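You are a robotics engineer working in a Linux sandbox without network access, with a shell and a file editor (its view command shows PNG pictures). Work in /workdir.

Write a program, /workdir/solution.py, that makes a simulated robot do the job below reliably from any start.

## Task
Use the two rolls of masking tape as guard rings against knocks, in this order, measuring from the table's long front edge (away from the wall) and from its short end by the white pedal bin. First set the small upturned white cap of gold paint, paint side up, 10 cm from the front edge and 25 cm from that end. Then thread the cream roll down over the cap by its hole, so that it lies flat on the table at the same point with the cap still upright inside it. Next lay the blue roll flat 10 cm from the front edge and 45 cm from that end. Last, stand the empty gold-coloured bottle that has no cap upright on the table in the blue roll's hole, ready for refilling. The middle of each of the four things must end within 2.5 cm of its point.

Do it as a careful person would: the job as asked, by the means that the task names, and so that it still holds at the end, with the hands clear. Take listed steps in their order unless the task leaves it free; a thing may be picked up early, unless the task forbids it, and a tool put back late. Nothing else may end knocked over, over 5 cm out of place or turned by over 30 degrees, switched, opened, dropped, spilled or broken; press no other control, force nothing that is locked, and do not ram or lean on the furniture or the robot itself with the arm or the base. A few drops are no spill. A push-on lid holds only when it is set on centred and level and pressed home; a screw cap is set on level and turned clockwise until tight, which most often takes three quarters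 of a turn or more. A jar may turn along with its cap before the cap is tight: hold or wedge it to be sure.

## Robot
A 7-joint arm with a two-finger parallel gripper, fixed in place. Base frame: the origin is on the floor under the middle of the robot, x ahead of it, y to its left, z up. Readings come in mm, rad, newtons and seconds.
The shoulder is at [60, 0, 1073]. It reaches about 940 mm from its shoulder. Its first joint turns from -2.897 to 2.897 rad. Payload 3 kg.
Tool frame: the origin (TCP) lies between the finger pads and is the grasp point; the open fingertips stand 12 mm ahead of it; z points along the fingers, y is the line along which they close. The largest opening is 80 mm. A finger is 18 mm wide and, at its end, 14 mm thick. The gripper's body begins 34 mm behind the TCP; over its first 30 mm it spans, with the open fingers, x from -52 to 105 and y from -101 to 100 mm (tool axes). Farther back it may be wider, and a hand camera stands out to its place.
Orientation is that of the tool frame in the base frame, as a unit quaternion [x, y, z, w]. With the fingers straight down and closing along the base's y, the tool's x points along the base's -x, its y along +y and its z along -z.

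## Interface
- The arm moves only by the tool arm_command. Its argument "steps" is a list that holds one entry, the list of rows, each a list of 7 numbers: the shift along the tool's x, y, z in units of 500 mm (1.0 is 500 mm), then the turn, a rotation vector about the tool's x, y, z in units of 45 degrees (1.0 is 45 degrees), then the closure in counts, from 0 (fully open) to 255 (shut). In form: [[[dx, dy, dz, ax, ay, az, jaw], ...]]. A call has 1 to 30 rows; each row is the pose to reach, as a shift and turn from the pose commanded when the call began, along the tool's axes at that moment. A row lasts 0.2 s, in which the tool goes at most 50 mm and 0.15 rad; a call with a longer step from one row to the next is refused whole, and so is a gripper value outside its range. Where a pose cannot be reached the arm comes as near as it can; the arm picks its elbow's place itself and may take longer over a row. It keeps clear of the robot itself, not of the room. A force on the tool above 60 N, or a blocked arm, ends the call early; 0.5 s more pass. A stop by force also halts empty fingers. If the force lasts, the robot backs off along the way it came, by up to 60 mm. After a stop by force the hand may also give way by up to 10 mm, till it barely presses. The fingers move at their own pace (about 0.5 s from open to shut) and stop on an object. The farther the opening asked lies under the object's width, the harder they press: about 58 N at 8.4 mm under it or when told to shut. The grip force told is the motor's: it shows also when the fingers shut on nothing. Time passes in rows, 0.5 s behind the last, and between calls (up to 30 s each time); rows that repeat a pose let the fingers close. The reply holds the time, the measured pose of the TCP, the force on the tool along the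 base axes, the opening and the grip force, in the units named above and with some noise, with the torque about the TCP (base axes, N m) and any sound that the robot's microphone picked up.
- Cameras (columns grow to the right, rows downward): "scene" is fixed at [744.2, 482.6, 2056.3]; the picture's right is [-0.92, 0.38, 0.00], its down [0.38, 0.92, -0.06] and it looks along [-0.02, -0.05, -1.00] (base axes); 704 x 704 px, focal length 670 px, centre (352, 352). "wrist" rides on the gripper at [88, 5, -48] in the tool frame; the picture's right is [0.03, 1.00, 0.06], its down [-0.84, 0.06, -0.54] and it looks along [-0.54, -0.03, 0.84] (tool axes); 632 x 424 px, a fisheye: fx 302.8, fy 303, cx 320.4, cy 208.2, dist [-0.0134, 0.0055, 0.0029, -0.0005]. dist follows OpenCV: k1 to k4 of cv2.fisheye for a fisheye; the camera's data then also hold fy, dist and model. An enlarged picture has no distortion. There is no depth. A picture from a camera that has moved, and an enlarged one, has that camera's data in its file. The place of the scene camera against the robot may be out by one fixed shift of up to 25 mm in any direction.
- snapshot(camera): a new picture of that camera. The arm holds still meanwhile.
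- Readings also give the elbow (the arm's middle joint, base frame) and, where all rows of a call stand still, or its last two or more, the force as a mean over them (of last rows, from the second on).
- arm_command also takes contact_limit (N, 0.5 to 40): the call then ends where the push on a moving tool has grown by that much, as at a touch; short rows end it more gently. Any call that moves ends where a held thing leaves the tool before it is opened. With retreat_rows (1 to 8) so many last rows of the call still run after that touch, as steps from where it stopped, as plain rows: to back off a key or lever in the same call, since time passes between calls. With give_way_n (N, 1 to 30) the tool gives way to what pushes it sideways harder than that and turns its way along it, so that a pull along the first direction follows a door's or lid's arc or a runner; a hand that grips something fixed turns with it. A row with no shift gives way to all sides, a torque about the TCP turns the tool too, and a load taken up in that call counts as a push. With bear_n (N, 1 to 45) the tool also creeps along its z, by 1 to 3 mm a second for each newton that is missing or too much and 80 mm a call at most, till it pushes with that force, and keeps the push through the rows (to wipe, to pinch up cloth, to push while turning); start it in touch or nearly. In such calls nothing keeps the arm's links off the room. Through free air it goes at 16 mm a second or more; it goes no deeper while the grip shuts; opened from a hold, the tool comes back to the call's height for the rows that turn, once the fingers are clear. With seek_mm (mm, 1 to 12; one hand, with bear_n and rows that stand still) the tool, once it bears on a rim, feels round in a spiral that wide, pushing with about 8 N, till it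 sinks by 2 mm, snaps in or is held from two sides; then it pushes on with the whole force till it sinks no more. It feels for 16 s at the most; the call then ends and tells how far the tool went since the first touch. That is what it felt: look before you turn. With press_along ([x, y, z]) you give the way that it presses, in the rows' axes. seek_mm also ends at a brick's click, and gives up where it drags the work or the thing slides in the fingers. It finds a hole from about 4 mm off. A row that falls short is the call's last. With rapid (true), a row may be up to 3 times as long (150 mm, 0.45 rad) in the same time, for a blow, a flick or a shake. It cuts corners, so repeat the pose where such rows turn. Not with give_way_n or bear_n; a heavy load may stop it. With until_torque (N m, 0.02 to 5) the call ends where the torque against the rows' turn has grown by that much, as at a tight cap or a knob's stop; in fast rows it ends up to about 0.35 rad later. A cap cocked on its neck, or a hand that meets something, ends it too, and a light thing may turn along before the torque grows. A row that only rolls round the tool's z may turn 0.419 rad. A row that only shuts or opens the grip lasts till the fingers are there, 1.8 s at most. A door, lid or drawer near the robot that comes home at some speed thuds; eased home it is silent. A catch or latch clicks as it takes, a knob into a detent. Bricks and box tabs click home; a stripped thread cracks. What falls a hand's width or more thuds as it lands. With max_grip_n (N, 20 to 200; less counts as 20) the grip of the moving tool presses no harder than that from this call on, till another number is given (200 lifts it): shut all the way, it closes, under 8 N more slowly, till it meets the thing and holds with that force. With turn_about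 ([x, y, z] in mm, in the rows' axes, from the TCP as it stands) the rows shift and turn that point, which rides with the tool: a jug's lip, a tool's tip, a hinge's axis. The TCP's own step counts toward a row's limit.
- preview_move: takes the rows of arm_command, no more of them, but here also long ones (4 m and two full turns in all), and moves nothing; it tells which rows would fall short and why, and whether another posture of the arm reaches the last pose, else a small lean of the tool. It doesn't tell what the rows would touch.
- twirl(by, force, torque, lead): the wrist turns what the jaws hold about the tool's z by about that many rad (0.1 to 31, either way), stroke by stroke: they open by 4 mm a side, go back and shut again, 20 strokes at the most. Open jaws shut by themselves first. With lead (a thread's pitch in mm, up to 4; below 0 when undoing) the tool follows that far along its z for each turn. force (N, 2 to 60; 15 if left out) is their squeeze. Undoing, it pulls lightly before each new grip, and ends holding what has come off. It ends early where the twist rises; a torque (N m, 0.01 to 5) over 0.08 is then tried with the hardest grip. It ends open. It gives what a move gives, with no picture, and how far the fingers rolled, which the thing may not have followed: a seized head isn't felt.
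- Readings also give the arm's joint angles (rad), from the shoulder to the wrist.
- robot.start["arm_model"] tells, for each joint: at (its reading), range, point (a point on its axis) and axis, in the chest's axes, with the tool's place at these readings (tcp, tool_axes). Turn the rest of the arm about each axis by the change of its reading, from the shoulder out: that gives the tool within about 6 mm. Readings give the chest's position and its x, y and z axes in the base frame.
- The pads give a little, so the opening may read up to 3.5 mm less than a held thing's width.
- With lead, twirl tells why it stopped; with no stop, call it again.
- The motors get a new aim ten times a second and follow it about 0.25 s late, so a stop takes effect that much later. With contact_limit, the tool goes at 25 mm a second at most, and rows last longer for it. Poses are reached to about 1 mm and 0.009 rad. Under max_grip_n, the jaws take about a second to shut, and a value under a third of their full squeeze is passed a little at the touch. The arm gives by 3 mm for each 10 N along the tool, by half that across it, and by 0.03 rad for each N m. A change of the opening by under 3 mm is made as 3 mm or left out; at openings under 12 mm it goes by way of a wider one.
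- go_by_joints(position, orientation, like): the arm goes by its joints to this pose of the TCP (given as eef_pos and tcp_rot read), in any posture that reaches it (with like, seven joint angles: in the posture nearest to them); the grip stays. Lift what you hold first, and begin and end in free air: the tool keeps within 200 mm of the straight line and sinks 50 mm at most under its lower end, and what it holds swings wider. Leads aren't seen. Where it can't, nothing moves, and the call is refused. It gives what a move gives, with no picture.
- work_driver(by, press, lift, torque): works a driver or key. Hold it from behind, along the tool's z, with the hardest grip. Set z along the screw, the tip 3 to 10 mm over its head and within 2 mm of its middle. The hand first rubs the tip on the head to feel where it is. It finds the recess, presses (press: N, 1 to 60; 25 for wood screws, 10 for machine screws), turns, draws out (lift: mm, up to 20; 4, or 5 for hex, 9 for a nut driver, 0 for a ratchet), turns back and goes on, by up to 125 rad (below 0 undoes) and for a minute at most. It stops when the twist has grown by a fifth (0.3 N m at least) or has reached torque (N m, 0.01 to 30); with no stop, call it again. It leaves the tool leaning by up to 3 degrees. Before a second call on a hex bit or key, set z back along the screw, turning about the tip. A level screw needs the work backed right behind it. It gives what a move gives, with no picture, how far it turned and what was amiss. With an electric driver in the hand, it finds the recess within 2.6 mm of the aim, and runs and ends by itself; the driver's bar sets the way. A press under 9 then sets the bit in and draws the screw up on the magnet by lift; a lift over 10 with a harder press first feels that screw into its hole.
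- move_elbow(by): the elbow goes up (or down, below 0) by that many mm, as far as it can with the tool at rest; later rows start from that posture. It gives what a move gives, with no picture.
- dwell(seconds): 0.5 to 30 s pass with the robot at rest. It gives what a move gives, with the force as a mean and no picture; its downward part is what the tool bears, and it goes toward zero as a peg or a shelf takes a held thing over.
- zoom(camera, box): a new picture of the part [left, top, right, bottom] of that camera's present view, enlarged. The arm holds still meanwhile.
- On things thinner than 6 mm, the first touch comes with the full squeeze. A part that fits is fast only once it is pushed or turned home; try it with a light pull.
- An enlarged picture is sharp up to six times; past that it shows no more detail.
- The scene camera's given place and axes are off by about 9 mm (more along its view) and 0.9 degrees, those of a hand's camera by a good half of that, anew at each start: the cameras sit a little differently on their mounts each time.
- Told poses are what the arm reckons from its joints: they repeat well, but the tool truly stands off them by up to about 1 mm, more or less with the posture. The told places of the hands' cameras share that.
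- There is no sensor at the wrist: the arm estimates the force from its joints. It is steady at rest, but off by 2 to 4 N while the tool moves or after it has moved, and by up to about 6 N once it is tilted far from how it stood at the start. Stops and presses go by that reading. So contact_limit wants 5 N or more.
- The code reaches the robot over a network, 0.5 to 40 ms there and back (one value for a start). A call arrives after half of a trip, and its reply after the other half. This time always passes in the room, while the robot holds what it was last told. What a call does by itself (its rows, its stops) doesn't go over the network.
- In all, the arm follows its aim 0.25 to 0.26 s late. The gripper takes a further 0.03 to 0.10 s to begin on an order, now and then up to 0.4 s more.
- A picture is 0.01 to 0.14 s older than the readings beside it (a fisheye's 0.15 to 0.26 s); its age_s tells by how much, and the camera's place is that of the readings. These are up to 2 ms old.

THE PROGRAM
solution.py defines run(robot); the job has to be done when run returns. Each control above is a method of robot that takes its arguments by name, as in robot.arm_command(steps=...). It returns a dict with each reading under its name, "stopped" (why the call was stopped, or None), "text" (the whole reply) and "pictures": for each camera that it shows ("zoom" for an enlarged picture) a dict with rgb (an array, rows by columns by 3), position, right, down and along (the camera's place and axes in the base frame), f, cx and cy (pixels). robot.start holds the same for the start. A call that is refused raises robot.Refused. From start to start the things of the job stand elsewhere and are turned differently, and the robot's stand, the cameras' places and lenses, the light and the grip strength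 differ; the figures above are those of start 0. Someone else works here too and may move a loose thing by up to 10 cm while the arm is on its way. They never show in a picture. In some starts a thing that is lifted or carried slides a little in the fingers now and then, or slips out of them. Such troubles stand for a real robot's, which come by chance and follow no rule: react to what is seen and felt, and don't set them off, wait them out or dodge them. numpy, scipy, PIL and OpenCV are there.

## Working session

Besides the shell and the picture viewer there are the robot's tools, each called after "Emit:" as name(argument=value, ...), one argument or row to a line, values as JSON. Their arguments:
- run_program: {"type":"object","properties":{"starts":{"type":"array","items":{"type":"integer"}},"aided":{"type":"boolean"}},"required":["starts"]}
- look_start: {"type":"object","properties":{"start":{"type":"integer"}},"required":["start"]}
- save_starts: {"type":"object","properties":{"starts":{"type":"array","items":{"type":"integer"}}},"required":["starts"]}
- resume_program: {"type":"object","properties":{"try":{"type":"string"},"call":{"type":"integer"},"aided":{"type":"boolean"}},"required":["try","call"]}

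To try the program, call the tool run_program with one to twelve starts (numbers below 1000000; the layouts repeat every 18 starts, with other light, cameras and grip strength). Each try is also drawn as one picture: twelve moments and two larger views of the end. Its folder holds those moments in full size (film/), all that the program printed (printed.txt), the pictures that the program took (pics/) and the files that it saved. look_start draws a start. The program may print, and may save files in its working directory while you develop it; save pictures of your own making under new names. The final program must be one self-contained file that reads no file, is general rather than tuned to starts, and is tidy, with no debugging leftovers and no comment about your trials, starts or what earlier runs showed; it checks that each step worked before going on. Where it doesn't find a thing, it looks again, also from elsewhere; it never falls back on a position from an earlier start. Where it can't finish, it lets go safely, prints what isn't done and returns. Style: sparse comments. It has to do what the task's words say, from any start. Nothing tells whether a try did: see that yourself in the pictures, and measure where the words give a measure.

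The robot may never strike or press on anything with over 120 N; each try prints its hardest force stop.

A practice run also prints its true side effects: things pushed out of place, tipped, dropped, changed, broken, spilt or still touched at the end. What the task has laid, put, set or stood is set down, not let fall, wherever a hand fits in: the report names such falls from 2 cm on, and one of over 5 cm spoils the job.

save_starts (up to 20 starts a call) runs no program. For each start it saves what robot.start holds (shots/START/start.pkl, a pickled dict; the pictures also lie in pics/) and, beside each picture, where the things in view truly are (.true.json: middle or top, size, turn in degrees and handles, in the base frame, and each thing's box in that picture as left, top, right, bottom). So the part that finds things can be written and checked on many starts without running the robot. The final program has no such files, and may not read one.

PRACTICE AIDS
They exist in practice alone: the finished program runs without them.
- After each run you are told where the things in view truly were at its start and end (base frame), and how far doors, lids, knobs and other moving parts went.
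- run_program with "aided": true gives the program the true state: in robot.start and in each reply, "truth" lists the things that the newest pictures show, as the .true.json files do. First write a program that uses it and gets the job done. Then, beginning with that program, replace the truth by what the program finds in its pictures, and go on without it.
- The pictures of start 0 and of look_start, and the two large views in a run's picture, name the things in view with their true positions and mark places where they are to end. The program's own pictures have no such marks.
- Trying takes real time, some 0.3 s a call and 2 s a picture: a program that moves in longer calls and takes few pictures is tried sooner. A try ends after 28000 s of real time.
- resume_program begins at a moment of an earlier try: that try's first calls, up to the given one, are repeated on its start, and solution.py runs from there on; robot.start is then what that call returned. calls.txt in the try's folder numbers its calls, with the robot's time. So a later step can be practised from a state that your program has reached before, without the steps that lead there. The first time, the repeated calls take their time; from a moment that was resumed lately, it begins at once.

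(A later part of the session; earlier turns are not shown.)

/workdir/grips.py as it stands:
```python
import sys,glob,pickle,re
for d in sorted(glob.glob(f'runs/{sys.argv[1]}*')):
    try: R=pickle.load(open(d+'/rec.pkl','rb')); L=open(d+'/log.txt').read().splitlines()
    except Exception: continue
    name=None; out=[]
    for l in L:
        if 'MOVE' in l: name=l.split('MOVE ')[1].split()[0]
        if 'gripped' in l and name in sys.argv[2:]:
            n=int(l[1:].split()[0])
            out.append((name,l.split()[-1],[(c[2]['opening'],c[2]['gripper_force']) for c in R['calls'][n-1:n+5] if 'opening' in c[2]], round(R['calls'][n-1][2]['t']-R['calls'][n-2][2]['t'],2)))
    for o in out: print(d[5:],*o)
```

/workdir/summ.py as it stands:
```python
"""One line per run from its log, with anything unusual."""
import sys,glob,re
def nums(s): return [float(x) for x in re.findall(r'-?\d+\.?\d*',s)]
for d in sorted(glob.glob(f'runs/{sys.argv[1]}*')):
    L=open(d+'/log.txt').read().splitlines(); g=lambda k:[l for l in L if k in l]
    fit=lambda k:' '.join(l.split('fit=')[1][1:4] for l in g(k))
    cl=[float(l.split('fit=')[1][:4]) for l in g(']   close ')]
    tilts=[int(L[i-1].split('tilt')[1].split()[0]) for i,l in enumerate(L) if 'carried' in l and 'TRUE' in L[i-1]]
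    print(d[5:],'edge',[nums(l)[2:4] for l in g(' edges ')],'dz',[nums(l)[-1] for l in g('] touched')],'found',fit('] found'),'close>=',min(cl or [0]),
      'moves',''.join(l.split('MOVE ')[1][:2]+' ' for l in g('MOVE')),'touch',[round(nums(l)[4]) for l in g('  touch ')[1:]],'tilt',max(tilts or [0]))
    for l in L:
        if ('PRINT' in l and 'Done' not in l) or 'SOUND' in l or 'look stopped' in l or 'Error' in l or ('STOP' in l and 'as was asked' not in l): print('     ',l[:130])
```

Emit:
run_program(
  starts=[4,7,11,21,22,25],
  aided=true,
)

```text
start 4: the program ran to its end; ended at 357 s after 215 calls; force stops 0; side effects: none; picture: runs/021_start4/film.png
truly, at the start (base frame, mm): upturned cap of gold paint middle [469.0, 530.0, 775.0], turned -80.0 degrees; bare front strip top [796.0, 479.0, 766.0], turned 3.0 degrees; masking tape middle [158.0, 556.0, 779.0], turned -7.0 degrees; masking tape middle [668.0, 519.0, 779.0], turned -35.0 degrees; empty uncapped paint bottle middle [530.0, 553.0, 814.0], turned -29.0 degrees
truly, at the end (base frame, mm): upturned cap of gold paint middle [273.0, 424.0, 775.0], turned -62.0 degrees; bare front strip top [796.0, 479.0, 766.0], turned 3.0 degrees; masking tape middle [263.0, 423.0, 779.0], turned 5.0 degrees; masking tape middle [467.0, 436.0, 779.0], turned -7.0 degrees; empty uncapped paint bottle middle [467.0, 436.0, 814.0], turned -29.0 degrees; turntable plate middle [404.0, 709.0, 809.0], turned to 0.0 degrees (shut 0.0, open 360.0); white mixing cup middle [561.0, 660.0, 782.0], turned 16.0 degrees; turntable stand middle [404.0, 709.0, 783.0], turned 49.0 degrees; wooden stir stick middle [193.0, 642.0, 767.0], turned 2.0 degrees; gold paint bottle cap middle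 [539.0, 837.0, 858.0], turned 16.0 degrees; stubby yellow brush middle [132.0, 651.0, 772.0], turned 16.0 degrees; rinse jar middle [450.0, 846.0, 811.0], turned 2.0 degrees; gold paint bottle middle [539.0, 837.0, 814.0], turned 16.0 degrees
truly, parts that move: turntable plate turns from 0 (shut) to 360 (open) degrees: 0 at the start, 0 to 0 on the way, 0 at the end
Starting again with the cream roll: it slipped.
Starting again with the blue roll: the blue roll is not where it was.
Starting again with the blue roll: it slipped.
Done: the cap stands in the cream roll and the bottle in the blue roll, each at its point.

start 7: the program ran to its end; ended at 258 s after 151 calls; force stops 0; side effects: none; picture: runs/021_start7/film.png
truly, at the start (base frame, mm): upturned cap of gold paint middle [400.0, 426.0, 761.0], turned -154.0 degrees; bare front strip top [828.0, 466.0, 752.0], turned 4.0 degrees; masking tape middle [170.0, 494.0, 764.0], turned 53.0 degrees; masking tape middle [511.0, 484.0, 764.0], turned 120.0 degrees; empty uncapped paint bottle middle [740.0, 555.0, 799.0], turned -139.0 degrees; turntable plate middle [447.0, 688.0, 794.0], turned to -0.0 degrees (shut 0.0, open 360.0); turntable stand middle [447.0, 688.0, 769.0], turned 21.0 degrees; wooden stir stick middle [184.0, 580.0, 752.0], turned -15.0 degrees
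truly, at the end (base frame, mm): upturned cap of gold paint middle [303.0, 408.0, 761.0], turned -157.0 degrees; bare front strip top [828.0, 466.0, 752.0], turned 4.0 degrees; masking tape middle [294.0, 411.0, 764.0], turned 50.0 degrees; masking tape middle [503.0, 417.0, 764.0], turned 119.0 degrees; empty uncapped paint bottle middle [504.0, 417.0, 799.0], turned -138.0 degrees; turntable plate middle [447.0, 688.0, 794.0], turned to -0.0 degrees (shut 0.0, open 360.0); turntable stand middle [447.0, 688.0, 769.0], turned 21.0 degrees; white mixing cup middle [615.0, 700.0, 768.0], turned -6.0 degrees; wooden stir stick middle [184.0, 580.0, 752.0], turned -15.0 degrees; gold paint bottle cap middle [553.0, 816.0, 844.0], turned 22.0 degrees; gold paint bottle middle [553.0, 816.0, 800.0], turned 22.0 degrees; fine black brush middle [196.0, 694.0, 754.0], turned -10.0 degrees
truly, parts that move: turntable plate turns from 0 (shut) to 360 (open) degrees: -0 at the start, -0 to -0 on the way, -0 at the end
Starting again with the cream roll: it slipped.
Starting again with the bottle: the bottle is not where it was.
Done: the cap stands in the cream roll and the bottle in the blue roll, each at its point.

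start 11: the program ran to its end; ended at 326 s after 193 calls; force stops 0; side effects: none; picture: runs/021_start11/film.png
truly, at the start (base frame, mm): upturned cap of gold paint middle [547.0, 417.0, 776.0], turned -179.0 degrees; bare front strip top [815.0, 421.0, 766.0], turned 2.0 degrees; masking tape middle [189.0, 489.0, 778.0], turned -63.0 degrees; masking tape middle [716.0, 422.0, 778.0], turned 159.0 degrees; empty uncapped paint bottle middle [618.0, 530.0, 814.0], turned 71.0 degrees
truly, at the end (base frame, mm): upturned cap of gold paint middle [303.0, 377.0, 776.0], turned -177.0 degrees; bare front strip top [815.0, 421.0, 766.0], turned 2.0 degrees; masking tape middle [310.0, 383.0, 778.0], turned -56.0 degrees; masking tape middle [716.0, 422.0, 778.0], turned 159.0 degrees; empty uncapped paint bottle middle [618.0, 530.0, 814.0], turned 71.0 degrees; black timer case middle [760.0, 689.0, 810.0], turned -37.0 degrees; turntable plate middle [444.0, 647.0, 809.0], turned to 0.0 degrees (shut 0.0, open 360.0); white mixing cup middle [570.0, 709.0, 783.0], turned 43.0 degrees; turntable stand middle [444.0, 647.0, 783.0], turned 5.0 degrees; gold paint bottle cap middle [561.0, 786.0, 858.0], turned -12.0 degrees; gold paint bottle middle [561.0, 786.0, 814.0], turned -12.0 degrees; small blue brush middle [917.0, 681.0, 770.0], turned 116.0 degrees; cream rosette middle [1034.0, 555.0, 769.0], turned 19.0 degrees
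truly, parts that move: turntable plate turns from 0 (shut) to 360 (open) degrees: 0 at the start, 0 to 0 on the way, 0 at the end
Starting again with the cream roll: it slipped.
Starting again with the cream roll: it slipped.
Stopped: the hand has no way to move the cream roll. Not done: cap, cream roll, blue roll, bottle.

start 21: the program ran to its end; ended at 331 s after 200 calls; force stops 0; side effects: none; picture: runs/021_start21/film.png
truly, at the start (base frame, mm): upturned cap of gold paint middle [544.0, 459.0, 771.0], turned 50.0 degrees; bare front strip top [846.0, 437.0, 761.0], turned 0.0 degrees; masking tape middle [163.0, 527.0, 774.0], turned -44.0 degrees; masking tape middle [758.0, 433.0, 774.0], turned -33.0 degrees; empty uncapped paint bottle middle [384.0, 528.0, 809.0], turned -87.0 degrees; wooden stir stick middle [254.0, 608.0, 762.0], turned -2.0 degrees; turntable plate middle [477.0, 681.0, 804.0], turned to 0.0 degrees (shut 0.0, open 360.0); white mixing cup middle [598.0, 618.0, 778.0], turned -7.0 degrees; turntable stand middle [477.0, 681.0, 778.0], turned -22.0 degrees; stubby yellow brush middle [153.0, 636.0, 768.0], turned -6.0 degrees
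truly, at the end (base frame, mm): upturned cap of gold paint middle [317.0, 410.0, 771.0], turned -17.0 degrees; bare front strip top [846.0, 437.0, 761.0], turned 0.0 degrees; masking tape middle [311.0, 403.0, 774.0], turned -54.0 degrees; masking tape middle [516.0, 411.0, 774.0], turned -16.0 degrees; empty uncapped paint bottle middle [514.0, 411.0, 809.0], turned -88.0 degrees; white mixing cup middle [598.0, 618.0, 778.0], turned -7.0 degrees; turntable plate middle [477.0, 681.0, 804.0], turned to 0.0 degrees (shut 0.0, open 360.0); turntable stand middle [477.0, 681.0, 778.0], turned -22.0 degrees; wooden stir stick middle [254.0, 608.0, 762.0], turned -2.0 degrees; gold paint bottle cap middle [591.0, 825.0, 853.0], turned 40.0 degrees; fine black brush middle [227.0, 715.0, 764.0], turned -5.0 degrees; gold paint bottle middle [591.0, 825.0, 809.0], turned 40.0 degrees; blue mixing cup middle [377.0, 808.0, 778.0], turned 8.0 degrees; stubby yellow brush middle [153.0, 636.0, 768.0], turned -6.0 degrees
truly, parts that move: turntable plate turns from 0 (shut) to 360 (open) degrees: 0 at the start, 0 to 0 on the way, 0 at the end
Starting again with the cream roll: it slipped.
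Done: the cap stands in the cream roll and the bottle in the blue roll, each at its point.

start 22: the program ran to its end; ended at 330 s after 197 calls; force stops 0; side effects: none; picture: runs/021_start22/film.png
truly, at the start (base frame, mm): upturned cap of gold paint middle [469.0, 530.0, 775.0], turned -80.0 degrees; bare front strip top [796.0, 479.0, 766.0], turned 3.0 degrees; masking tape middle [158.0, 556.0, 779.0], turned -7.0 degrees; masking tape middle [668.0, 519.0, 779.0], turned -35.0 degrees; empty uncapped paint bottle middle [530.0, 553.0, 814.0], turned -29.0 degrees; stubby yellow brush middle [132.0, 651.0, 772.0], turned 16.0 degrees; wooden stir stick middle [193.0, 642.0, 767.0], turned 2.0 degrees; fine black brush middle [132.0, 727.0, 769.0], turned 13.0 degrees
truly, at the end (base frame, mm): upturned cap of gold paint middle [265.0, 426.0, 775.0], turned -66.0 degrees; bare front strip top [796.0, 479.0, 766.0], turned 3.0 degrees; masking tape middle [256.0, 421.0, 779.0], turned -31.0 degrees; masking tape middle [467.0, 437.0, 779.0], turned -35.0 degrees; empty uncapped paint bottle middle [466.0, 436.0, 814.0], turned -29.0 degrees; turntable plate middle [404.0, 709.0, 809.0], turned to 0.0 degrees (shut 0.0, open 360.0); white mixing cup middle [561.0, 660.0, 782.0], turned 16.0 degrees; turntable stand middle [404.0, 709.0, 783.0], turned 49.0 degrees; wooden stir stick middle [193.0, 642.0, 767.0], turned 2.0 degrees; gold paint bottle cap middle [539.0, 837.0, 858.0], turned 16.0 degrees; stubby yellow brush middle [132.0, 651.0, 772.0], turned 16.0 degrees; gold paint bottle middle [539.0, 837.0, 814.0], turned 16.0 degrees; rinse jar middle [450.0, 846.0, 811.0], turned 2.0 degrees
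truly, parts that move: turntable plate turns from 0 (shut) to 360 (open) degrees: 0 at the start, 0 to 0 on the way, 0 at the end
Starting again with the cream roll: it slipped.
Done: the cap stands in the cream roll and the bottle in the blue roll, each at its point.

start 25: the program ran to its end; ended at 217 s after 126 calls; force stops 0; side effects: none; picture: runs/021_start25/film.png
truly, at the start (base frame, mm): upturned cap of gold paint middle [400.0, 426.0, 761.0], turned -154.0 degrees; bare front strip top [828.0, 466.0, 752.0], turned 4.0 degrees; masking tape middle [170.0, 494.0, 764.0], turned 53.0 degrees; masking tape middle [511.0, 484.0, 764.0], turned 120.0 degrees; empty uncapped paint bottle middle [740.0, 555.0, 799.0], turned -139.0 degrees
truly, at the end (base frame, mm): upturned cap of gold paint middle [308.0, 398.0, 761.0], turned -153.0 degrees; bare front strip top [828.0, 466.0, 752.0], turned 4.0 degrees; masking tape middle [295.0, 411.0, 764.0], turned 54.0 degrees; masking tape middle [500.0, 415.0, 764.0], turned 134.0 degrees; empty uncapped paint bottle middle [501.0, 415.0, 799.0], turned -139.0 degrees; turntable plate middle [447.0, 688.0, 794.0], turned to -0.0 degrees (shut 0.0, open 360.0); turntable stand middle [447.0, 688.0, 769.0], turned 21.0 degrees; white mixing cup middle [615.0, 700.0, 768.0], turned -6.0 degrees; wooden stir stick middle [184.0, 580.0, 752.0], turned -15.0 degrees; gold paint bottle cap middle [553.0, 816.0, 844.0], turned 22.0 degrees; gold paint bottle middle [553.0, 816.0, 800.0], turned 22.0 degrees; fine black brush middle [196.0, 694.0, 754.0], turned -10.0 degrees; rinse jar middle [437.0, 841.0, 797.0], turned 37.0 degrees
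truly, parts that move: turntable plate turns from 0 (shut) to 360 (open) degrees: -0 at the start, -0 to -0 on the way, -0 at the end
Starting again with the cream roll: it slipped.
Done: the cap stands in the cream roll and the bottle in the blue roll, each at its point.
```

```bash
cd /workdir && n=$(ls runs | tail -1 | cut -c1-3); python summ.py $n; for d in runs/${n}*; do echo == $d; grep -A50 "INJECTED" $d/log.txt | grep -E "INJ|TRUE|tilt |refound|MOVE|gripped|  close" | head -12| cut -c1-170; done;  python grips.py $n bottle
```

```text
021_start11 edge [[3.2, 5.93]] dz [-1.43] found .77 .93 .92 .84 close>= 0.73 moves ca cr cr cr cr cr cr  touch [1, 1, 1, 0, 0] tilt 13
      [66 28] PRINT Starting again with the cream roll: it slipped.
      [138 38] STOP stopped in row 4: the held thing left the tool; the commanded pose is now the measured one [0.4, -0.1, -0.3]
      [138 38] PRINT Starting again with the cream roll: it slipped.
      [192 47] PRINT Stopped: the hand has no way to move the cream roll. Not done: cap, cream roll, blue roll, bottle.
021_start21 edge [[3.72, 8.52]] dz [-0.23] found .84 .95 .95 .89 close>= 0.78 moves ca cr cr ca cr bl bo  touch [0, 0, 0, 0, 0, 0] tilt 1
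      [68 27] PRINT Starting again with the cream roll: it slipped.
      [187 42] STOP stopped in row 3: the held thing left the tool; the commanded pose is now the measured one [-0.2, 4.1, 1.1]
021_start22 edge [[3.35, 7.29]] dz [-0.03] found .81 .95 .92 .83 close>= 0.8 moves ca cr cr ca cr bl bo  touch [0, -1, 0, 0, 0, 0] tilt 11
      [68 27] PRINT Starting again with the cream roll: it slipped.
021_start25 edge [[4.66, 8.67]] dz [0.91] found .76 .92 .92 .84 close>= 0.76 moves ca cr bl bo  touch [0, 0, 0] tilt 1
      [70 27] PRINT Starting again with the cream roll: it slipped.
021_start4 edge [[3.55, 8.01]] dz [-0.49] found .78 .94 .93 .83 close>= 0.0 moves ca cr bl bl bl cr cr bo  touch [0, 0, 0, 0, 0] tilt 10
      [68 27] PRINT Starting again with the cream roll: it slipped.
      [87 28] PRINT Starting again with the blue roll: the blue roll is not where it was.
      [113 32] STOP stopped in row 5: the held thing left the tool; the commanded pose is now the measured one [1.3, 0.2, 0.4]
      [113 32] PRINT Starting again with the blue roll: it slipped.
021_start7 edge [[4.04, 6.71]] dz [-0.37] found .88 .96 .96 .88 close>= 0.0 moves ca cr cr bl bo bo  touch [0, 0, 0, 0] tilt 0
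      [70 27] PRINT Starting again with the cream roll: it slipped.
      [123 33] PRINT Starting again with the bottle: the bottle is not where it was.
== runs/021_start11
[65 28] INJECTED SLIP 37.94 5
[66 28]     TRUE cap [303. 377. 776.] tilt 0 tool [ 29.98 -33.86  48.83] 
[66 28]     TRUE cream roll [270. 385. 790.] tilt 13 tool [ -2.19 -44.9   34.97] 
[75 30] tilt cream roll [267.27 387.45 766.  ] s=0.940 fit=0.60 cream roll [265.91 386.05 777.19] s=0.940 fit=0.92 [ 0.2  -0.06]
[75 30] refound cream roll [265.91 386.05 777.19] s=0.940 fit=0.92
[83 30] refound cap [300.99 376.63 766.  ] s=1.008 fit=0.37
[83 31] MOVE cream roll [231.09 355.98 788.14   2.31   0.2   -0.06] [110.15 480.6  766.  ]
[86 31]   close cream roll [265.9  384.65 777.19] s=0.940 fit=0.89 [ 1.36 -1.39]
[89 32]   close cream roll [265.9  384.65 777.19] s=0.940 fit=0.86 [0. 0.]
[91 32]     TRUE cream roll [267. 384. 790.] tilt 13 tool [  1.92 -44.75   4.2 ] 
[91 32]   gripped 15.80 24.90 17.86
[92 32]     TRUE cream roll [267. 384. 810.] tilt 12 tool [  1.21 -44.45   5.93] 
== runs/021_start21
[67 27] INJECTED SLIP 48.19 7
[68 27]     TRUE cap [312. 344. 771.] tilt 0 tool [45.49  6.22 49.93] 
[68 27]     TRUE cream roll [259. 450. 774.] tilt 0 tool [-50.8  -62.89  47.29] 
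[77 29] tilt cream roll [259.25 449.74 761.4 ] s=1.030 fit=0.94 cream roll [259.24 449.74 762.29] s=1.030 fit=0.92 [-0.01 -0.01]
[77 29] refound cream roll [259.25 449.74 761.4 ] s=1.030 fit=0.94
[85 29] refound cap [312.43 344.5  761.4 ] s=1.008 fit=0.88
[85 33] MOVE cream roll [213.98 428.77 776.9    2.03   0.     0.  ] [145.52 518.18 761.4 ]
[88 33]   close cream roll [258.55 450.44 761.4 ] s=1.030 fit=0.96 [0.7 0. ]
[91 33]   close cream roll [258.55 449.74 761.4 ] s=1.030 fit=0.91 [ 0.  -0.7]
[93 33]   gripped 18.50 33.30 19.57
[94 33]     TRUE cream roll [258. 450. 812.] tilt 0 tool [ -0.52 -48.34   2.67] 
[96 34]     TRUE cream roll [144. 518. 811.] tilt 0 tool [ -0.96 -48.11   2.75] 
== runs/021_start22
[67 27] INJECTED SLIP 54.89 6
[68 27]     TRUE cap [284. 408. 775.] tilt 0 tool [ 41.29 -11.29  51.19] 
[68 27]     TRUE cream roll [238. 445. 789.] tilt 11 tool [ -7.31 -44.96  37.6 ] 
[77 29] tilt cream roll [237.75 446.46 766.4 ] s=1.000 fit=0.70 cream roll [236.35 445.74 776.19] s=1.000 fit=0.93 [ 0.12 -0.12]
[77 29] refound cream roll [236.35 445.74 776.19] s=1.000 fit=0.93
[85 29] refound cap [284.37 406.96 766.4 ] s=1.008 fit=0.52
[85 30] MOVE cream roll [252.69 490.83 790.31   2.77   0.14  -0.07] [ 98.83 386.14 766.4 ]
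[88 30]   close cream roll [237.05 445.75 776.19] s=1.000 fit=0.89 [ 1.38 -0.68]
[91 31]   close cream roll [236.35 445.74 776.19] s=1.000 fit=0.87 [-0.69 -0.01]
[93 31]     TRUE cream roll [236. 447. 789.] tilt 11 tool [-0.29 46.63  3.91] 
[93 31]   gripped 17.90 38.40 19.00
[94 31]     TRUE cream roll [235. 446. 813.] tilt 11 tool [-1.09 47.53  4.16] 
== runs/021_start25
[69 27] INJECTED SLIP 34.05 7
[70 27]     TRUE cap [308. 398. 761.] tilt 0 tool [ 0.9  31.03 49.25] 
[70 27]     TRUE cream roll [295. 411. 764.] tilt 0 tool [-3.16 48.99 46.4 ] 
[81 27] refound cap [308.5 397.  751.8] s=1.016 fit=0.90
[83 29] MOVE blue roll [471.47 460.72 767.3    2.04   0.     0.  ] [500.5  415.47 751.8 ]
[86 29]   close blue roll [511.9  482.87 751.8 ] s=0.970 fit=0.98 [-0.7  1.4]
[89 29]   close blue roll [511.9  482.17 751.8 ] s=0.970 fit=0.94 [ 0.  -0.7]
[91 29]   gripped 18.80 27.80 18.43
[92 29]     TRUE blue roll [511. 483. 788.] tilt 0 tool [ -1.1  -46.14   3.89] 
[93 29]     TRUE blue roll [501. 417. 789.] tilt 0 tool [ -1.16 -46.53   3.72] 
[95 29]     TRUE blue roll [500. 416. 773.] tilt 0 tool [ -0.45 -45.95   4.24] 
[96 29]     TRUE blue roll [500. 415. 764.] tilt 0 tool [ -1.13 -45.33   3.95] 
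== runs/021_start4
[67 27] INJECTED SLIP 32.14 7
[68 27]     TRUE cap [271. 421. 775.] tilt 0 tool [ 2.07 30.58 54.34] 
[68 27]     TRUE cream roll [256. 439. 781.] tilt 2 tool [-2.17 53.62 48.33] 
[81 27] refound cap [270.59 421.36 765.6 ] s=1.000 fit=0.67
[81 28] MOVE blue roll [625.34 495.32 781.1    2.1    0.     0.  ] [465.9 435.9 765.6]
[84 28]   close blue roll [667.3 518.6 765.6] s=0.992 fit=0.97 [ 1.4 -0.7]
[85 28]     TRUE blue roll [711. 547. 779.] tilt 0 tool [ -3.11 -98.81  39.46] 
[86 28]     TRUE blue roll [742. 550. 779.] tilt 0 tool [   9.95 -126.98   39.44] 
[87 28]   close blue roll [667.3 518.6 765.6] s=0.992 fit=0.00 [0. 0.]
[95 31] tilt blue roll [741.3 549.9 765.6] s=0.992 fit=0.92 blue roll [740.6  549.2  766.46] s=0.992 fit=0.92 [-0.01  0.01]
[95 31] refound blue roll [741.3 549.9 765.6] s=0.992 fit=0.92
[103 31] refound cap [270.59 421.36 765.6 ] s=1.000 fit=0.66
== runs/021_start7
[69 27] INJECTED SLIP 49.86 6
[70 27]     TRUE cap [303. 408. 761.] tilt 0 tool [-10.2   25.64  49.51] 
[70 27]     TRUE cream roll [283. 416. 764.] tilt 0 tool [ 0.78 44.19 46.6 ] 
[77 29] MOVE cream roll [239.85 429.93 767.3    1.25   0.     0.  ] [302.24 407.84 751.8 ]
[80 29]   close cream roll [282.9  415.47 751.8 ] s=0.970 fit=0.97 [-0.7  0. ]
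[83 29]   close cream roll [282.9  415.47 751.8 ] s=0.970 fit=0.93 [0. 0.]
[85 29]   gripped 17.60 20.90 18.43
[86 29]     TRUE cream roll [284. 416. 797.] tilt 0 tool [ -0.87 -46.89   3.57] 
[88 30]     TRUE cream roll [295. 411. 797.] tilt 0 tool [ -0.75 -47.15   3.98] 
[90 30]     TRUE cream roll [295. 411. 774.] tilt 0 tool [ -0.46 -47.02   3.67] 
[91 30]     TRUE cream roll [295. 411. 764.] tilt 0 tool [ -0.49 -47.34   3.6 ] 
[99 31] MOVE blue roll [539.61 447.35 767.3    0.65   0.     0.  ] [499.9  416.76 751.8 ]
021_start21 bottle 36.70 [(34.6, 6.8), (34.6, 7.0), (34.6, 6.8), (34.6, 7.4), (34.6, 7.0)] 1.3
021_start22 bottle 36.48 [(35.9, 7.4), (35.9, 7.9), (35.9, 7.1), (35.9, 7.2), (35.9, 7.2)] 1.2
021_start25 bottle 37.00 [(36.3, 3.6), (36.3, 4.0), (36.3, 4.2), (36.3, 3.4), (36.3, 3.5)] 1.2
021_start4 bottle 36.48 [(36.0, 5.7), (36.0, 5.9), (36.0, 5.7), (36.0, 6.1), (36.0, 5.8)] 1.1
021_start7 bottle 36.70 [(35.9, 5.3), (35.9, 5.4), (35.9, 5.4), (35.9, 5.7), (35.9, 5.7)] 1.2
```

```bash
cd /workdir && wc -l core.py && cat core.py | sed -n 1,520p
```

```text
1051 core.py
"""Put guard rings of masking tape round the cap of gold paint and the empty bottle.

Lengths are in mm, in the base frame. A pose is [x, y, z, yaw, lean x, lean y]: the fingers point
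down, are turned by yaw and then lean towards the level vector lean, by its length in radians.
"""
import contextlib
import itertools
from dataclasses import dataclass, field, replace

import cv2
import numpy as np
from numpy.linalg import norm
from scipy.optimize import least_squares
from scipy.spatial.transform import Rotation

# Thing, and its point as (from the short end, from the front edge).
STEPS = (("cap", (250, 100)), ("cream roll", (250, 100)), ("blue roll", (450, 100)), ("bottle", (450, 100)))
NEAR_ENOUGH = 18
ROUGH_TABLE_HEIGHT = 760
TRAVEL_HEIGHT = 150

SHOULDER = np.array([60.0, 0.0, 1073.0])
WRIST_REACH, WRIST_BACK, WRIST_SIDE = 706, 207, 88
YAW_MIDDLE, YAW_SPAN = np.radians(45), np.radians(140)
PAD_MIDDLE, FINGERTIP, FINGER_THICKNESS = 3, 12, 14.5
LEAST_JAW_STEP = 2.3

# Mixes of log red, green and blue.
BRIGHT, WHITE, PALE, BLUE = (0.4, 0.5, 0.1), (-0.5, 0, 1.3), (-0.6, 1.1, 0.5), (-0.7, 0, 0.7)


@dataclass(frozen=True)
class Kind:
    radius: float
    hole: float
    height: float
    rims: tuple  # circles on its top: (radius, colour mix, weight; above 0 if the mix rises outwards)
    contrast: float
    least_fit: float
    grip_depth: float
    grip_force: float  # 0 if it is too thin for even the least squeeze


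KINDS = {
    "cap": Kind(16.5, 0, 19, ((13, WHITE, 0.6), (16.3, WHITE, -0.4)), 0.05, 0.52, 3, 20),
    "cream roll": Kind(57, 38, 25.5, ((38, PALE, 0.5), (57.3, PALE, -0.5)), 0.04, 0.68, 0, 40),
    "blue roll": Kind(57, 38, 25.5, ((38, BRIGHT, 0.2), (42.3, BLUE, 0.5), (57.3, WHITE, -0.3)), 0.04, 0.65, 0, 40),
    "bottle": Kind(18.5, 0, 96, ((12.2, BRIGHT, 1),), 0.15, 0.62, 28, 0),
}


class GiveUp(Exception):
    pass


class Setback(Exception):
    pass


# ---------------------------------------------------------------- geometry

def unit(angle):
    return np.stack([np.cos(angle), np.sin(angle)], -1)


def bearing(point):
    return np.arctan2(point[1] - SHOULDER[1], point[0] - SHOULDER[0])


def at_height(xy, z):
    xy = np.asarray(xy, float)
    return np.concatenate([xy, np.broadcast_to(z, xy.shape[:-1])[..., None]], -1)


def grid(middle, half, step):
    ticks = np.arange(-half, half + step / 2, step)
    return np.stack(np.meshgrid(ticks, ticks), -1) + middle


def circle(radius, count=36):
    return radius * unit(np.arange(count) * 2 * np.pi / count)


def swing(lean):
    return Rotation.from_rotvec([lean[1], -lean[0], 0]).as_matrix()


def lean_of(direction):
    level = max(norm(direction[:2]), 1e-9)
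    return direction[:2] / level * np.arctan2(level, -direction[2])


def axes_of(pose):
    return swing(pose[4:]) @ Rotation.from_euler("z", pose[3]).as_matrix() @ np.diag([-1.0, 1.0, -1.0])


def pose_of(position, axes):
    """The yaw is unwrapped to lie within the travel of the last joint."""
    lean = lean_of(axes[:, 2])
    ahead = swing(lean).T @ -axes[:, 0]
    middle = bearing(position) + YAW_MIDDLE
    yaw = middle + (np.arctan2(ahead[1], ahead[0]) - middle + np.pi) % (2 * np.pi) - np.pi
    return np.r_[position, yaw, lean]


def shifted(pose, xy=(0, 0), up=0):
    return pose + np.r_[xy, up, 0, 0, 0]


def reachable(pose):
    along = axes_of(pose)[:, 2]
    flange = pose[:3] - WRIST_BACK * along - SHOULDER
    stretch = np.hypot(flange @ along, norm(np.cross(flange, along)) - WRIST_SIDE)
    return 230 < stretch < WRIST_REACH and abs(pose[3] - bearing(pose) - YAW_MIDDLE) < YAW_SPAN


class Table:
    """u runs along the front edge from the bin's end, v from the front edge towards the wall."""

    def __init__(self, corner, angle, z):
        self.corner, self.angle, self.z = corner, angle, z
        self.axes = unit(np.array([angle, angle + np.pi / 2]))

    def to_base(self, uv):
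        return self.corner + np.asarray(uv, float) @ self.axes

    def from_base(self, xy):
        return (xy - self.corner) @ self.axes.T


@dataclass
class Thing:
    name: str
    foot: np.ndarray
    scale: float = 1.0
    fit: float = 0.0
    slope: np.ndarray = field(default_factory=lambda: np.zeros(2))

    def __post_init__(self):
        self.kind = KINDS[self.name]
        self.xy = self.foot[:2]
        self.radius, self.hole, self.height = self.scale * np.array(
            [self.kind.radius, self.kind.hole, self.kind.height])
        self.top = self.foot + (0, 0, self.height)
        self.width = self.radius - self.hole if self.hole else 2 * self.radius
        self.seen, self.clear = self.fit >= self.kind.least_fit, self.fit >= self.kind.least_fit + 0.17

    def flat_at(self, foot):
        return replace(self, foot=foot, slope=np.zeros(2))

    def rise_at(self, xy):
        return (xy - self.xy) @ self.slope

    def lies_on(self, other):
        return self.hole > 0 and self.top[2] > other.top[2] and self.side_gaps(other.xy) < other.radius - 2.5

    def side_gaps(self, points):
        out = norm(points[..., :2] - self.xy, axis=-1)
        return np.maximum(np.maximum(out - self.radius, self.hole - out), 0)

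    def gap(self, points):
        return np.hypot(self.side_gaps(points), np.maximum(points[..., 2] - self.top[2], 0)).min()

    def underside(self):
        return self.foot + at_height(np.vstack([circle(self.radius, 48), circle(self.hole)]), 0)


# ---------------------------------------------------------------- pictures

def blur(image, sigma):
    return cv2.GaussianBlur(np.asarray(image, np.float32), (0, 0), sigma)


def shrink(mask, size):
    return cv2.erode(mask.astype(np.uint8), np.ones((size, size)))


def disc(size):
    return cv2.getStructuringElement(cv2.MORPH_ELLIPSE, (size, size))


class Shot:
    """A picture with its camera. Given the arm, the parts that show the hand are left out."""

    def __init__(self, picture, arm=None):
        self.rgb = np.asarray(picture["rgb"], np.float32)
        self.told_eye = np.array(picture["position"], float)
        self.told_axes = Rotation.from_matrix(
            np.column_stack([picture[k] for k in ("right", "down", "along")])).as_matrix()
        self.focal = np.array([picture["f"], picture.get("fy", picture["f"])], float)
        self.middle = np.array([picture["cx"], picture["cy"]], float) - 0.5
        self.dist = picture["dist"] if picture.get("model") == "fisheye" else None
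        self.remount(arm.mount_error if arm else np.zeros(6))
        self.clear = np.ones(self.rgb.shape[:2], np.float32)
        if arm:
            self.clear[self.hidden_by(arm)] = 0

    def remount(self, error):
        self.eye = self.told_eye + self.told_axes @ error[:3]
        self.axes = self.told_axes @ Rotation.from_rotvec(error[3:]).as_matrix()

    def bend(self, angle):
        return 1 + np.polyval([*self.dist[::-1], 0], np.minimum(angle, 1.3) ** 2)

    def project(self, points):
        local = (points - self.eye) @ self.axes
        side, depth = local[..., :2], local[..., 2:]
        if self.dist is None:
            return side / np.maximum(depth, 1) * self.focal + self.middle
        radius = np.maximum(np.hypot(side[..., :1], side[..., 1:]), 1e-9)
        angle = np.arctan2(radius, depth)
        return side * (angle * self.bend(angle) / radius) * self.focal + self.middle

    def local_rays(self, pixels):
        side = (pixels - self.middle) / self.focal
        radius = np.maximum(norm(side, axis=-1, keepdims=True), 1e-9)
        angle = np.arctan(radius) if self.dist is None else radius / self.bend(radius / self.bend(radius))
        return np.concatenate([side / radius * np.sin(angle), np.cos(angle)], -1)

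    def hidden_by(self, arm):
        local = self.local_rays(np.indices(self.clear.shape)[::-1].transpose(1, 2, 0))
        hidden = shrink((local[..., 2] > np.cos(0.8)) | (blur(self.rgb.max(-1), 1) > 10), 11) == 0
        rays, eye = local @ self.axes.T @ arm.axes, (self.eye - arm.pose[:3]) @ arm.axes
        for x in (-12, 0, 12):
            hit = eye + rays * ((x - eye[0]) / np.minimum(rays[..., :1], -1e-6))
            out, z = np.abs(hit[..., 1]) - arm.opening / 2, hit[..., 2]
            hidden |= (z < -24) | ((z < 17) & (out > -5) & (out < 21 + np.clip(-z, 0, 12)))
        return hidden

    def sample(self, points):
        """The colours at a 2-D array of points, and which of them are in view."""
        pixels = self.project(points).astype(np.float32)
        return (cv2.remap(self.rgb, pixels, None, cv2.INTER_LINEAR, borderMode=cv2.BORDER_REPLICATE),
                cv2.remap(self.clear, pixels, None, cv2.INTER_LINEAR) > 0.99)

    def weight(self, points):
        """Up to 1 where a level surface at these points is seen closely and squarely."""
        away = self.eye - points
        return np.clip(self.focal[0] * away[..., 2] / np.sum(away ** 2, -1), 0, 1).astype(np.float32) ** 2


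# ---------------------------------------------------------------- the camera's mount and the table

def landmarks(shot, z, step=1.4):
    plane = at_height(grid(shot.eye[:2], 500, step), z)
    rgb, seen = shot.sample(plane)
    grey = np.log(rgb.mean(-1) + 10)
    grey = np.clip(128 + 130 * (grey - blur(grey, 25)), 0, 255).astype(np.uint8)
    marks, codes = cv2.SIFT_create(1500, contrastThreshold=0.02).detectAndCompute(grey, shrink(seen, 9))
    xy = plane[0, 0, :2] + step * np.array([m.pt for m in marks]).reshape(-1, 2)
    return shot.local_rays(shot.project(at_height(xy, z))), codes


def calibrate(shots, z, touched):
    """The hand camera's mounting error and the table's height, from marks seen in several shots.

    z is the table's height: exact if it was touched, else only rough.
    """
    marks = [landmarks(shot, z) for shot in shots]
    pairs, local = [], []
    for i, j in itertools.combinations([k for k, (rays, _) in enumerate(marks) if len(rays) > 1], 2):
        for best, second in cv2.BFMatcher().knnMatch(marks[i][1], marks[j][1], k=2):
            if best.distance < 0.75 * second.distance and norm(shots[i].eye - shots[j].eye) > 50:
                pairs.append((i, j))
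                local.append((marks[i][0][best.queryIdx], marks[j][0][best.trainIdx]))
    if len(pairs) < 60:
        raise Setback("the views have too little in common")
    pairs, local = np.array(pairs), np.array(local)
    told_eyes = np.array([shot.told_eye for shot in shots])[pairs]
    told_axes = np.array([shot.told_axes for shot in shots])[pairs]

    def triangulate(error):
        eyes = told_eyes + told_axes @ error[:3]
        rays = np.einsum("nkij,nkj->nki", told_axes, local @ Rotation.from_rotvec(error[3:]).as_matrix().T)
        base, normal = eyes[:, 1] - eyes[:, 0], np.cross(rays[:, 0], rays[:, 1])
        levers = np.cross(base[:, None], rays)
        depth = np.sum(levers[:, 1] * normal, 1) / np.sum(normal ** 2, 1)
        return np.sum(base * normal, 1) / norm(levers, axis=(1, 2)), eyes[:, 0, 2] + rays[:, 0, 2] * depth

    def solve(start, good, gate, on_table=None):
        def residuals(error):
            miss, heights = triangulate(error)
            off_table = 0 if on_table is None else heights[on_table].mean() - z
            return np.r_[miss[good] * 4 / gate, error / spread, np.full(100, off_table)]

        return least_squares(residuals, start, loss="soft_l1", x_scale=spread).x

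    spread = np.array([5, 5, 8, 0.01, 0.01, 0.01])
    error = np.zeros(6)
    miss, heights = triangulate(error)
    for gate in (0.06, 0.015, 0.006):
        good = (np.abs(miss) < gate) & (heights > -200) & (heights < z + 150)
        error = solve(error, good, gate)
        miss, heights = triangulate(error)
    on_table = max((good & (np.abs(heights - level) < 4) for level in z + np.arange(-60, 61)), key=np.sum)
    if on_table.sum() < 20:
        raise Setback("no table top is in view")
    if touched:
        return solve(error, good, gate, on_table), z
    return error, np.median(heights[on_table])


def agreements(shots, points):
    """For each shot, how well its texture at these points matches the others', and its weight."""
    details, weights = [], []
    for shot in shots:
        rgb, seen = shot.sample(points)
        grey = np.log(rgb.mean(-1) + 10)
        detail = blur(grey, 0.8) - blur(grey, 2.5)
        details.append(detail / np.sqrt(blur(detail ** 2, 3) + 1e-5))
        weights.append(shrink(seen, 5) * np.sqrt(shot.weight(points)))
    total = sum(detail * weight for detail, weight in zip(details, weights))
    matches = []
    for detail, weight in zip(details, weights):
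        rest = total - detail * weight
        matches.append(blur(detail * rest, 2.5) / np.sqrt(blur(detail ** 2, 2.5) * blur(rest ** 2, 2.5) + 1e-3))
    return np.array(matches), np.array(weights)


def agreement(shots, points):
    """Near 1 where the points lie on a real, textured surface."""
    matches, weights = agreements(shots, points)
    return np.sum(matches * weights, 0) / (weights.sum(0) + 1e-3) * (np.sum(weights > 0.15, 0) >= 3)


def rough_table(shots, z):
    """The table's near corner: where two straight borders of the surface at height z meet."""
    xy = grid(np.mean([shot.eye[:2] for shot in shots], 0), 700, 2.5)
    level = cv2.morphologyEx(np.uint8(agreement(shots, at_height(xy, z)) > 0.7), cv2.MORPH_OPEN, disc(11))
    _, labels, stats, _ = cv2.connectedComponentsWithStats(level)
    areas = np.r_[0, stats[1:, cv2.CC_STAT_AREA]]
    if areas.max() < 5000:
        raise Setback("too little of the table top is in view")
    top = xy[labels == np.argmax(areas)][::3]
    angles = np.radians(np.arange(360))
    along = top @ unit(angles).T
    border = np.percentile(along, 1, axis=0)
    length = np.sum((along > border) & (along < border + 12), axis=0)
    corners = border[:, None] * unit(angles) + np.roll(border, -90)[:, None] * unit(angles + np.pi / 2)
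    filled = np.array([np.sum(norm(top - corner, axis=1) < 100) for corner in corners])
    best = np.argmax(length * np.roll(length, -90) * filled * (norm(corners - SHOULDER[:2], axis=1) < 900))
    return Table(corners[best], angles[best], z)


def edge_fits(shots, table, axis, along, turns, shifts):
    """The strength of lines near the front edge (axis 0) or the end (axis 1), by turn and shift."""
    across = np.arange(-70, 71.0)
    sign = 1 - 2 * axis
    points = at_height(table.to_base(np.stack(np.meshgrid(along, across, indexing="ij"), -1)[..., ::sign]), table.z)
    total = count = 0
    for shot in shots:
        rgb, seen = shot.sample(points)
        tones = np.log(rgb + 8) @ np.float32([BRIGHT, (1.5, -1.5, 0), (0, 1, -1)]).T
        slope = np.gradient(cv2.GaussianBlur(tones, (0, 0), sigmaX=1, sigmaY=2), axis=1)
        weight = shrink(seen, 9) * shot.weight(points)
        total, count = total + weight * np.tanh(norm(slope, axis=-1) / 0.1), count + weight
    lines = shifts + sign * turns[:, None] * along[:, None, None]
    return np.mean([np.interp(line, across, row) for line, row in zip(lines, total / (count + 0.01))], 0)


def exact_table(shots, table):
    turns, shifts = np.radians(np.arange(-3.5, 3.51, 0.05)), np.arange(-30, 30, 0.5)
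    front = edge_fits(shots, table, 0, np.arange(20, 800, 4.0), turns, shifts)
    end = edge_fits(shots, table, 1, np.arange(20, 500, 4.0), turns, shifts)
    best = np.argmax(front.max(1) + 0.6 * end.max(1))
    note("edges", front[best].max() / np.median(front), end[best].max() / np.median(end), np.degrees(turns[best]), shifts[end[best].argmax()], shifts[front[best].argmax()])
    if min(fits[best].max() / np.median(fits) for fits in (front, end)) < 1.4:
        raise Setback("the table's edges are not clear")
    corner = table.to_base([shifts[end[best].argmax()], shifts[front[best].argmax()]])
    return Table(corner, table.angle + turns[best], table.z)


class Clutter:
    """A height map of whatever else is on the table."""

    STEP, ORIGIN, SIZE = 3.0, np.array([-60, -60]), (350, 190)

    def __init__(self, shots, table, things):
        self.table = table
        uv = self.ORIGIN + self.STEP * np.indices(self.SIZE).T
        xy = table.to_base(uv)
        matches, weights = agreements(shots, at_height(xy, table.z))
        bare = [shrink((match > 0.8) & (weight > 0.15), 3) for match, weight in zip(matches, weights)]
        levels = np.arange(0, 121, 4, dtype=np.float32)
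        fits = []
        for level in levels:
            # Nothing stands where cameras see through to the bare table.
            behind = [s.eye[:2] + (xy - s.eye[:2]) / (1 - level / (s.eye[2] - table.z)) for s in shots]
            through = sum(self.lookup(mask, spots) for mask, spots in zip(bare, behind))
            fits.append(agreement(shots, at_height(xy, table.z + level)) * ((through < 2) | (level < 16)))
        known = np.max(fits, 0) > 0.7
        heights = cv2.morphologyEx(levels[np.argmax(fits, 0)] * known, cv2.MORPH_OPEN, disc(3))
        other = (uv.min(-1) > 0) & np.all([norm(xy - t.xy, axis=-1) > t.radius + 14 for t in things], 0)
        self.solid = heights * other
        self.doubtful = cv2.dilate(np.where(known, heights, np.float32(20)) * other, disc(7))

    def lookup(self, image, xy):
        cells = np.round((self.table.from_base(xy) - self.ORIGIN) / self.STEP).astype(int)
        cells = np.clip(cells, 0, np.array(self.SIZE) - 1)
        return image[cells[..., 1], cells[..., 0]]

    def depth(self, image, points):
        return max(0.0, np.max(self.lookup(image, points[..., :2]) + self.table.z - points[..., 2]))

    def cost(self, points):
        return 4 * self.depth(self.solid, points) + 0.5 * self.depth(self.doubtful, points - (0, 0, 4))


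# ---------------------------------------------------------------- finding the things

def rim_fits(thing, shots, reach, step):
    """How well the circles on the thing's top fit the shots, for places up to reach from it."""
    border = int(thing.radius / step) + 5
    points = thing.top + grid(0, (round(reach / step) + border) * step, step) @ swing(thing.slope).T[:2]
    slopes, cover = [0] * len(thing.kind.rims), 0
    for shot in shots:
        rgb, seen = shot.sample(points)
        weight = shrink(seen, 5) * shot.weight(points)
        logs = np.log(blur(rgb, 0.9 / step) + 8)
        for k, (_, mix, _) in enumerate(thing.kind.rims):
            slope = np.stack(np.gradient(logs @ np.float32(mix), step)[::-1], -1)
            slopes[k] += slope * (weight / np.hypot(norm(slope, axis=-1), thing.kind.contrast))[..., None]
        cover += weight
    spokes = grid(0, border * step, step)
    lengths = np.maximum(norm(spokes, axis=-1), 1e-6)
    least_cover = 0.55 * cv2.dilate(cover, np.ones(lengths.shape)) + 0.002
    fits = 0
    for (radius, _, share), slope in zip(thing.kind.rims, slopes):
        ring = np.exp(-((lengths - radius * thing.scale) / step) ** 2)
        ring /= ring.sum()
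        outward = sum(cv2.filter2D(slope[..., k], -1, ring * spokes[..., k] / lengths) for k in range(2))
        fits += share * outward / np.maximum(cv2.filter2D(cover, -1, ring), least_cover)
    inner = np.s_[border:-border, border:-border]
    return points[inner][..., :2], fits[inner]


def mean_colour(shots, points):
    total = count = 0
    for shot in shots:
        rgb, seen = shot.sample(points[None])
        weight = (seen * shot.weight(points))[0]
        total, count = total + weight @ np.log(rgb[0] + 8), count + weight.sum()
    return total / (count + 1e-6)


def colours_match(thing, shots):
    def colour(radius, below=0):
        return mean_colour(shots, thing.top + at_height(circle(radius * thing.scale), -below))

    if thing.hole:
        red, _, blue = colour(50)
        return (blue - red > 0.2) == (thing.name == "blue roll")
    _, green, blue = inside = colour(7)
    if thing.name == "cap":
        rim = colour(14.7)
        return green - blue > rim[1] - rim[2] + 0.07 and rim[0] - rim[2] < 0.45
    body = colour(9, below=50)
    return green - blue > 0.15 and body[1] - body[2] > 0.2 and np.mean(colour(17) - inside) > 0


def refine(thing, shots, reach=4):
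    xy, fits = rim_fits(thing, shots, reach, 0.7)
    best = np.unravel_index(np.argmax(fits), fits.shape)
    found = replace(thing, foot=np.r_[xy[best], thing.foot[2]], fit=float(fits[best]))
    return found if colours_match(found, shots) else replace(thing, fit=0.0)


def locate(thing, shots, reach):
    """The thing at its best fitting place within reach; its "seen" tells if that is convincing."""
    xy, fits = rim_fits(thing, shots, reach, 2.0 if thing.hole else 1.4)
    peaks = fits == cv2.dilate(fits, np.ones((9, 9)))
    spots = xy[peaks][np.argsort(-fits[peaks])[:3]]
    return best_of(refine(replace(thing, foot=np.r_[spot, thing.foot[2]]), shots) for spot in spots)


def best_of(things):
    return max(things, key=lambda thing: thing.fit)


def resize(thing, shots):
    for step in (0.03, 0.008):
        thing = best_of([refine(replace(thing, scale=thing.scale + k * step), shots, 6) for k in (0, -1, 1, -2, 2)])
    return thing


def tilt(roll, shots):
    """The roll with one side up on something, if that fits the shots clearly better than lying flat."""
    def aslant(near, slope, reach):
        return refine(replace(near, foot=np.r_[near.xy, roll.foot[2] + roll.radius * norm(slope)], slope=slope),
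                      shots, reach)

    found = best_of(aslant(roll, slope, 14) for size in (0.1, 0.2, 0.3) for slope in circle(size, 8))
    for step in (0.04, 0.02):
        found = best_of(aslant(found, slope, 3) for slope in grid(found.slope, step, step).reshape(-1, 2))
    note("tilt", roll, found, found.slope)
    return found if found.fit > roll.fit + 0.08 and norm(found.slope) > 0.05 else roll


def locate_any_size(thing, shots, reach):
    for scale in (1.0, 0.95, 1.05, 0.9, 1.1):
        found = resize(locate(replace(thing, scale=scale), shots, reach), shots)
        if found.seen:
            return found
    return replace(thing, fit=0.0)


# ---------------------------------------------------------------- planning

def slab(x0, x1, y0, y1, z):
    xs, ys = (np.linspace(a, b, int(abs(b - a) / 9) + 2) for a, b in ((x0, x1), (y0, y1)))
    return at_height(np.stack(np.meshgrid(xs, ys), -1), z).reshape(-1, 3)


HAND_BODY = np.vstack([
    slab(-19, 19, -102, 102, -35), slab(-25, 25, -103, 103, -60), slab(-31, 31, -103, 103, -90),
    slab(-53, -28, -17, 17, -45), slab(72, 112, -22, 22, -40), slab(30, 112, -22, 22, -68),
    slab(-45, 45, -45, 45, -110)])


def hand_points(pose, opening):
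```

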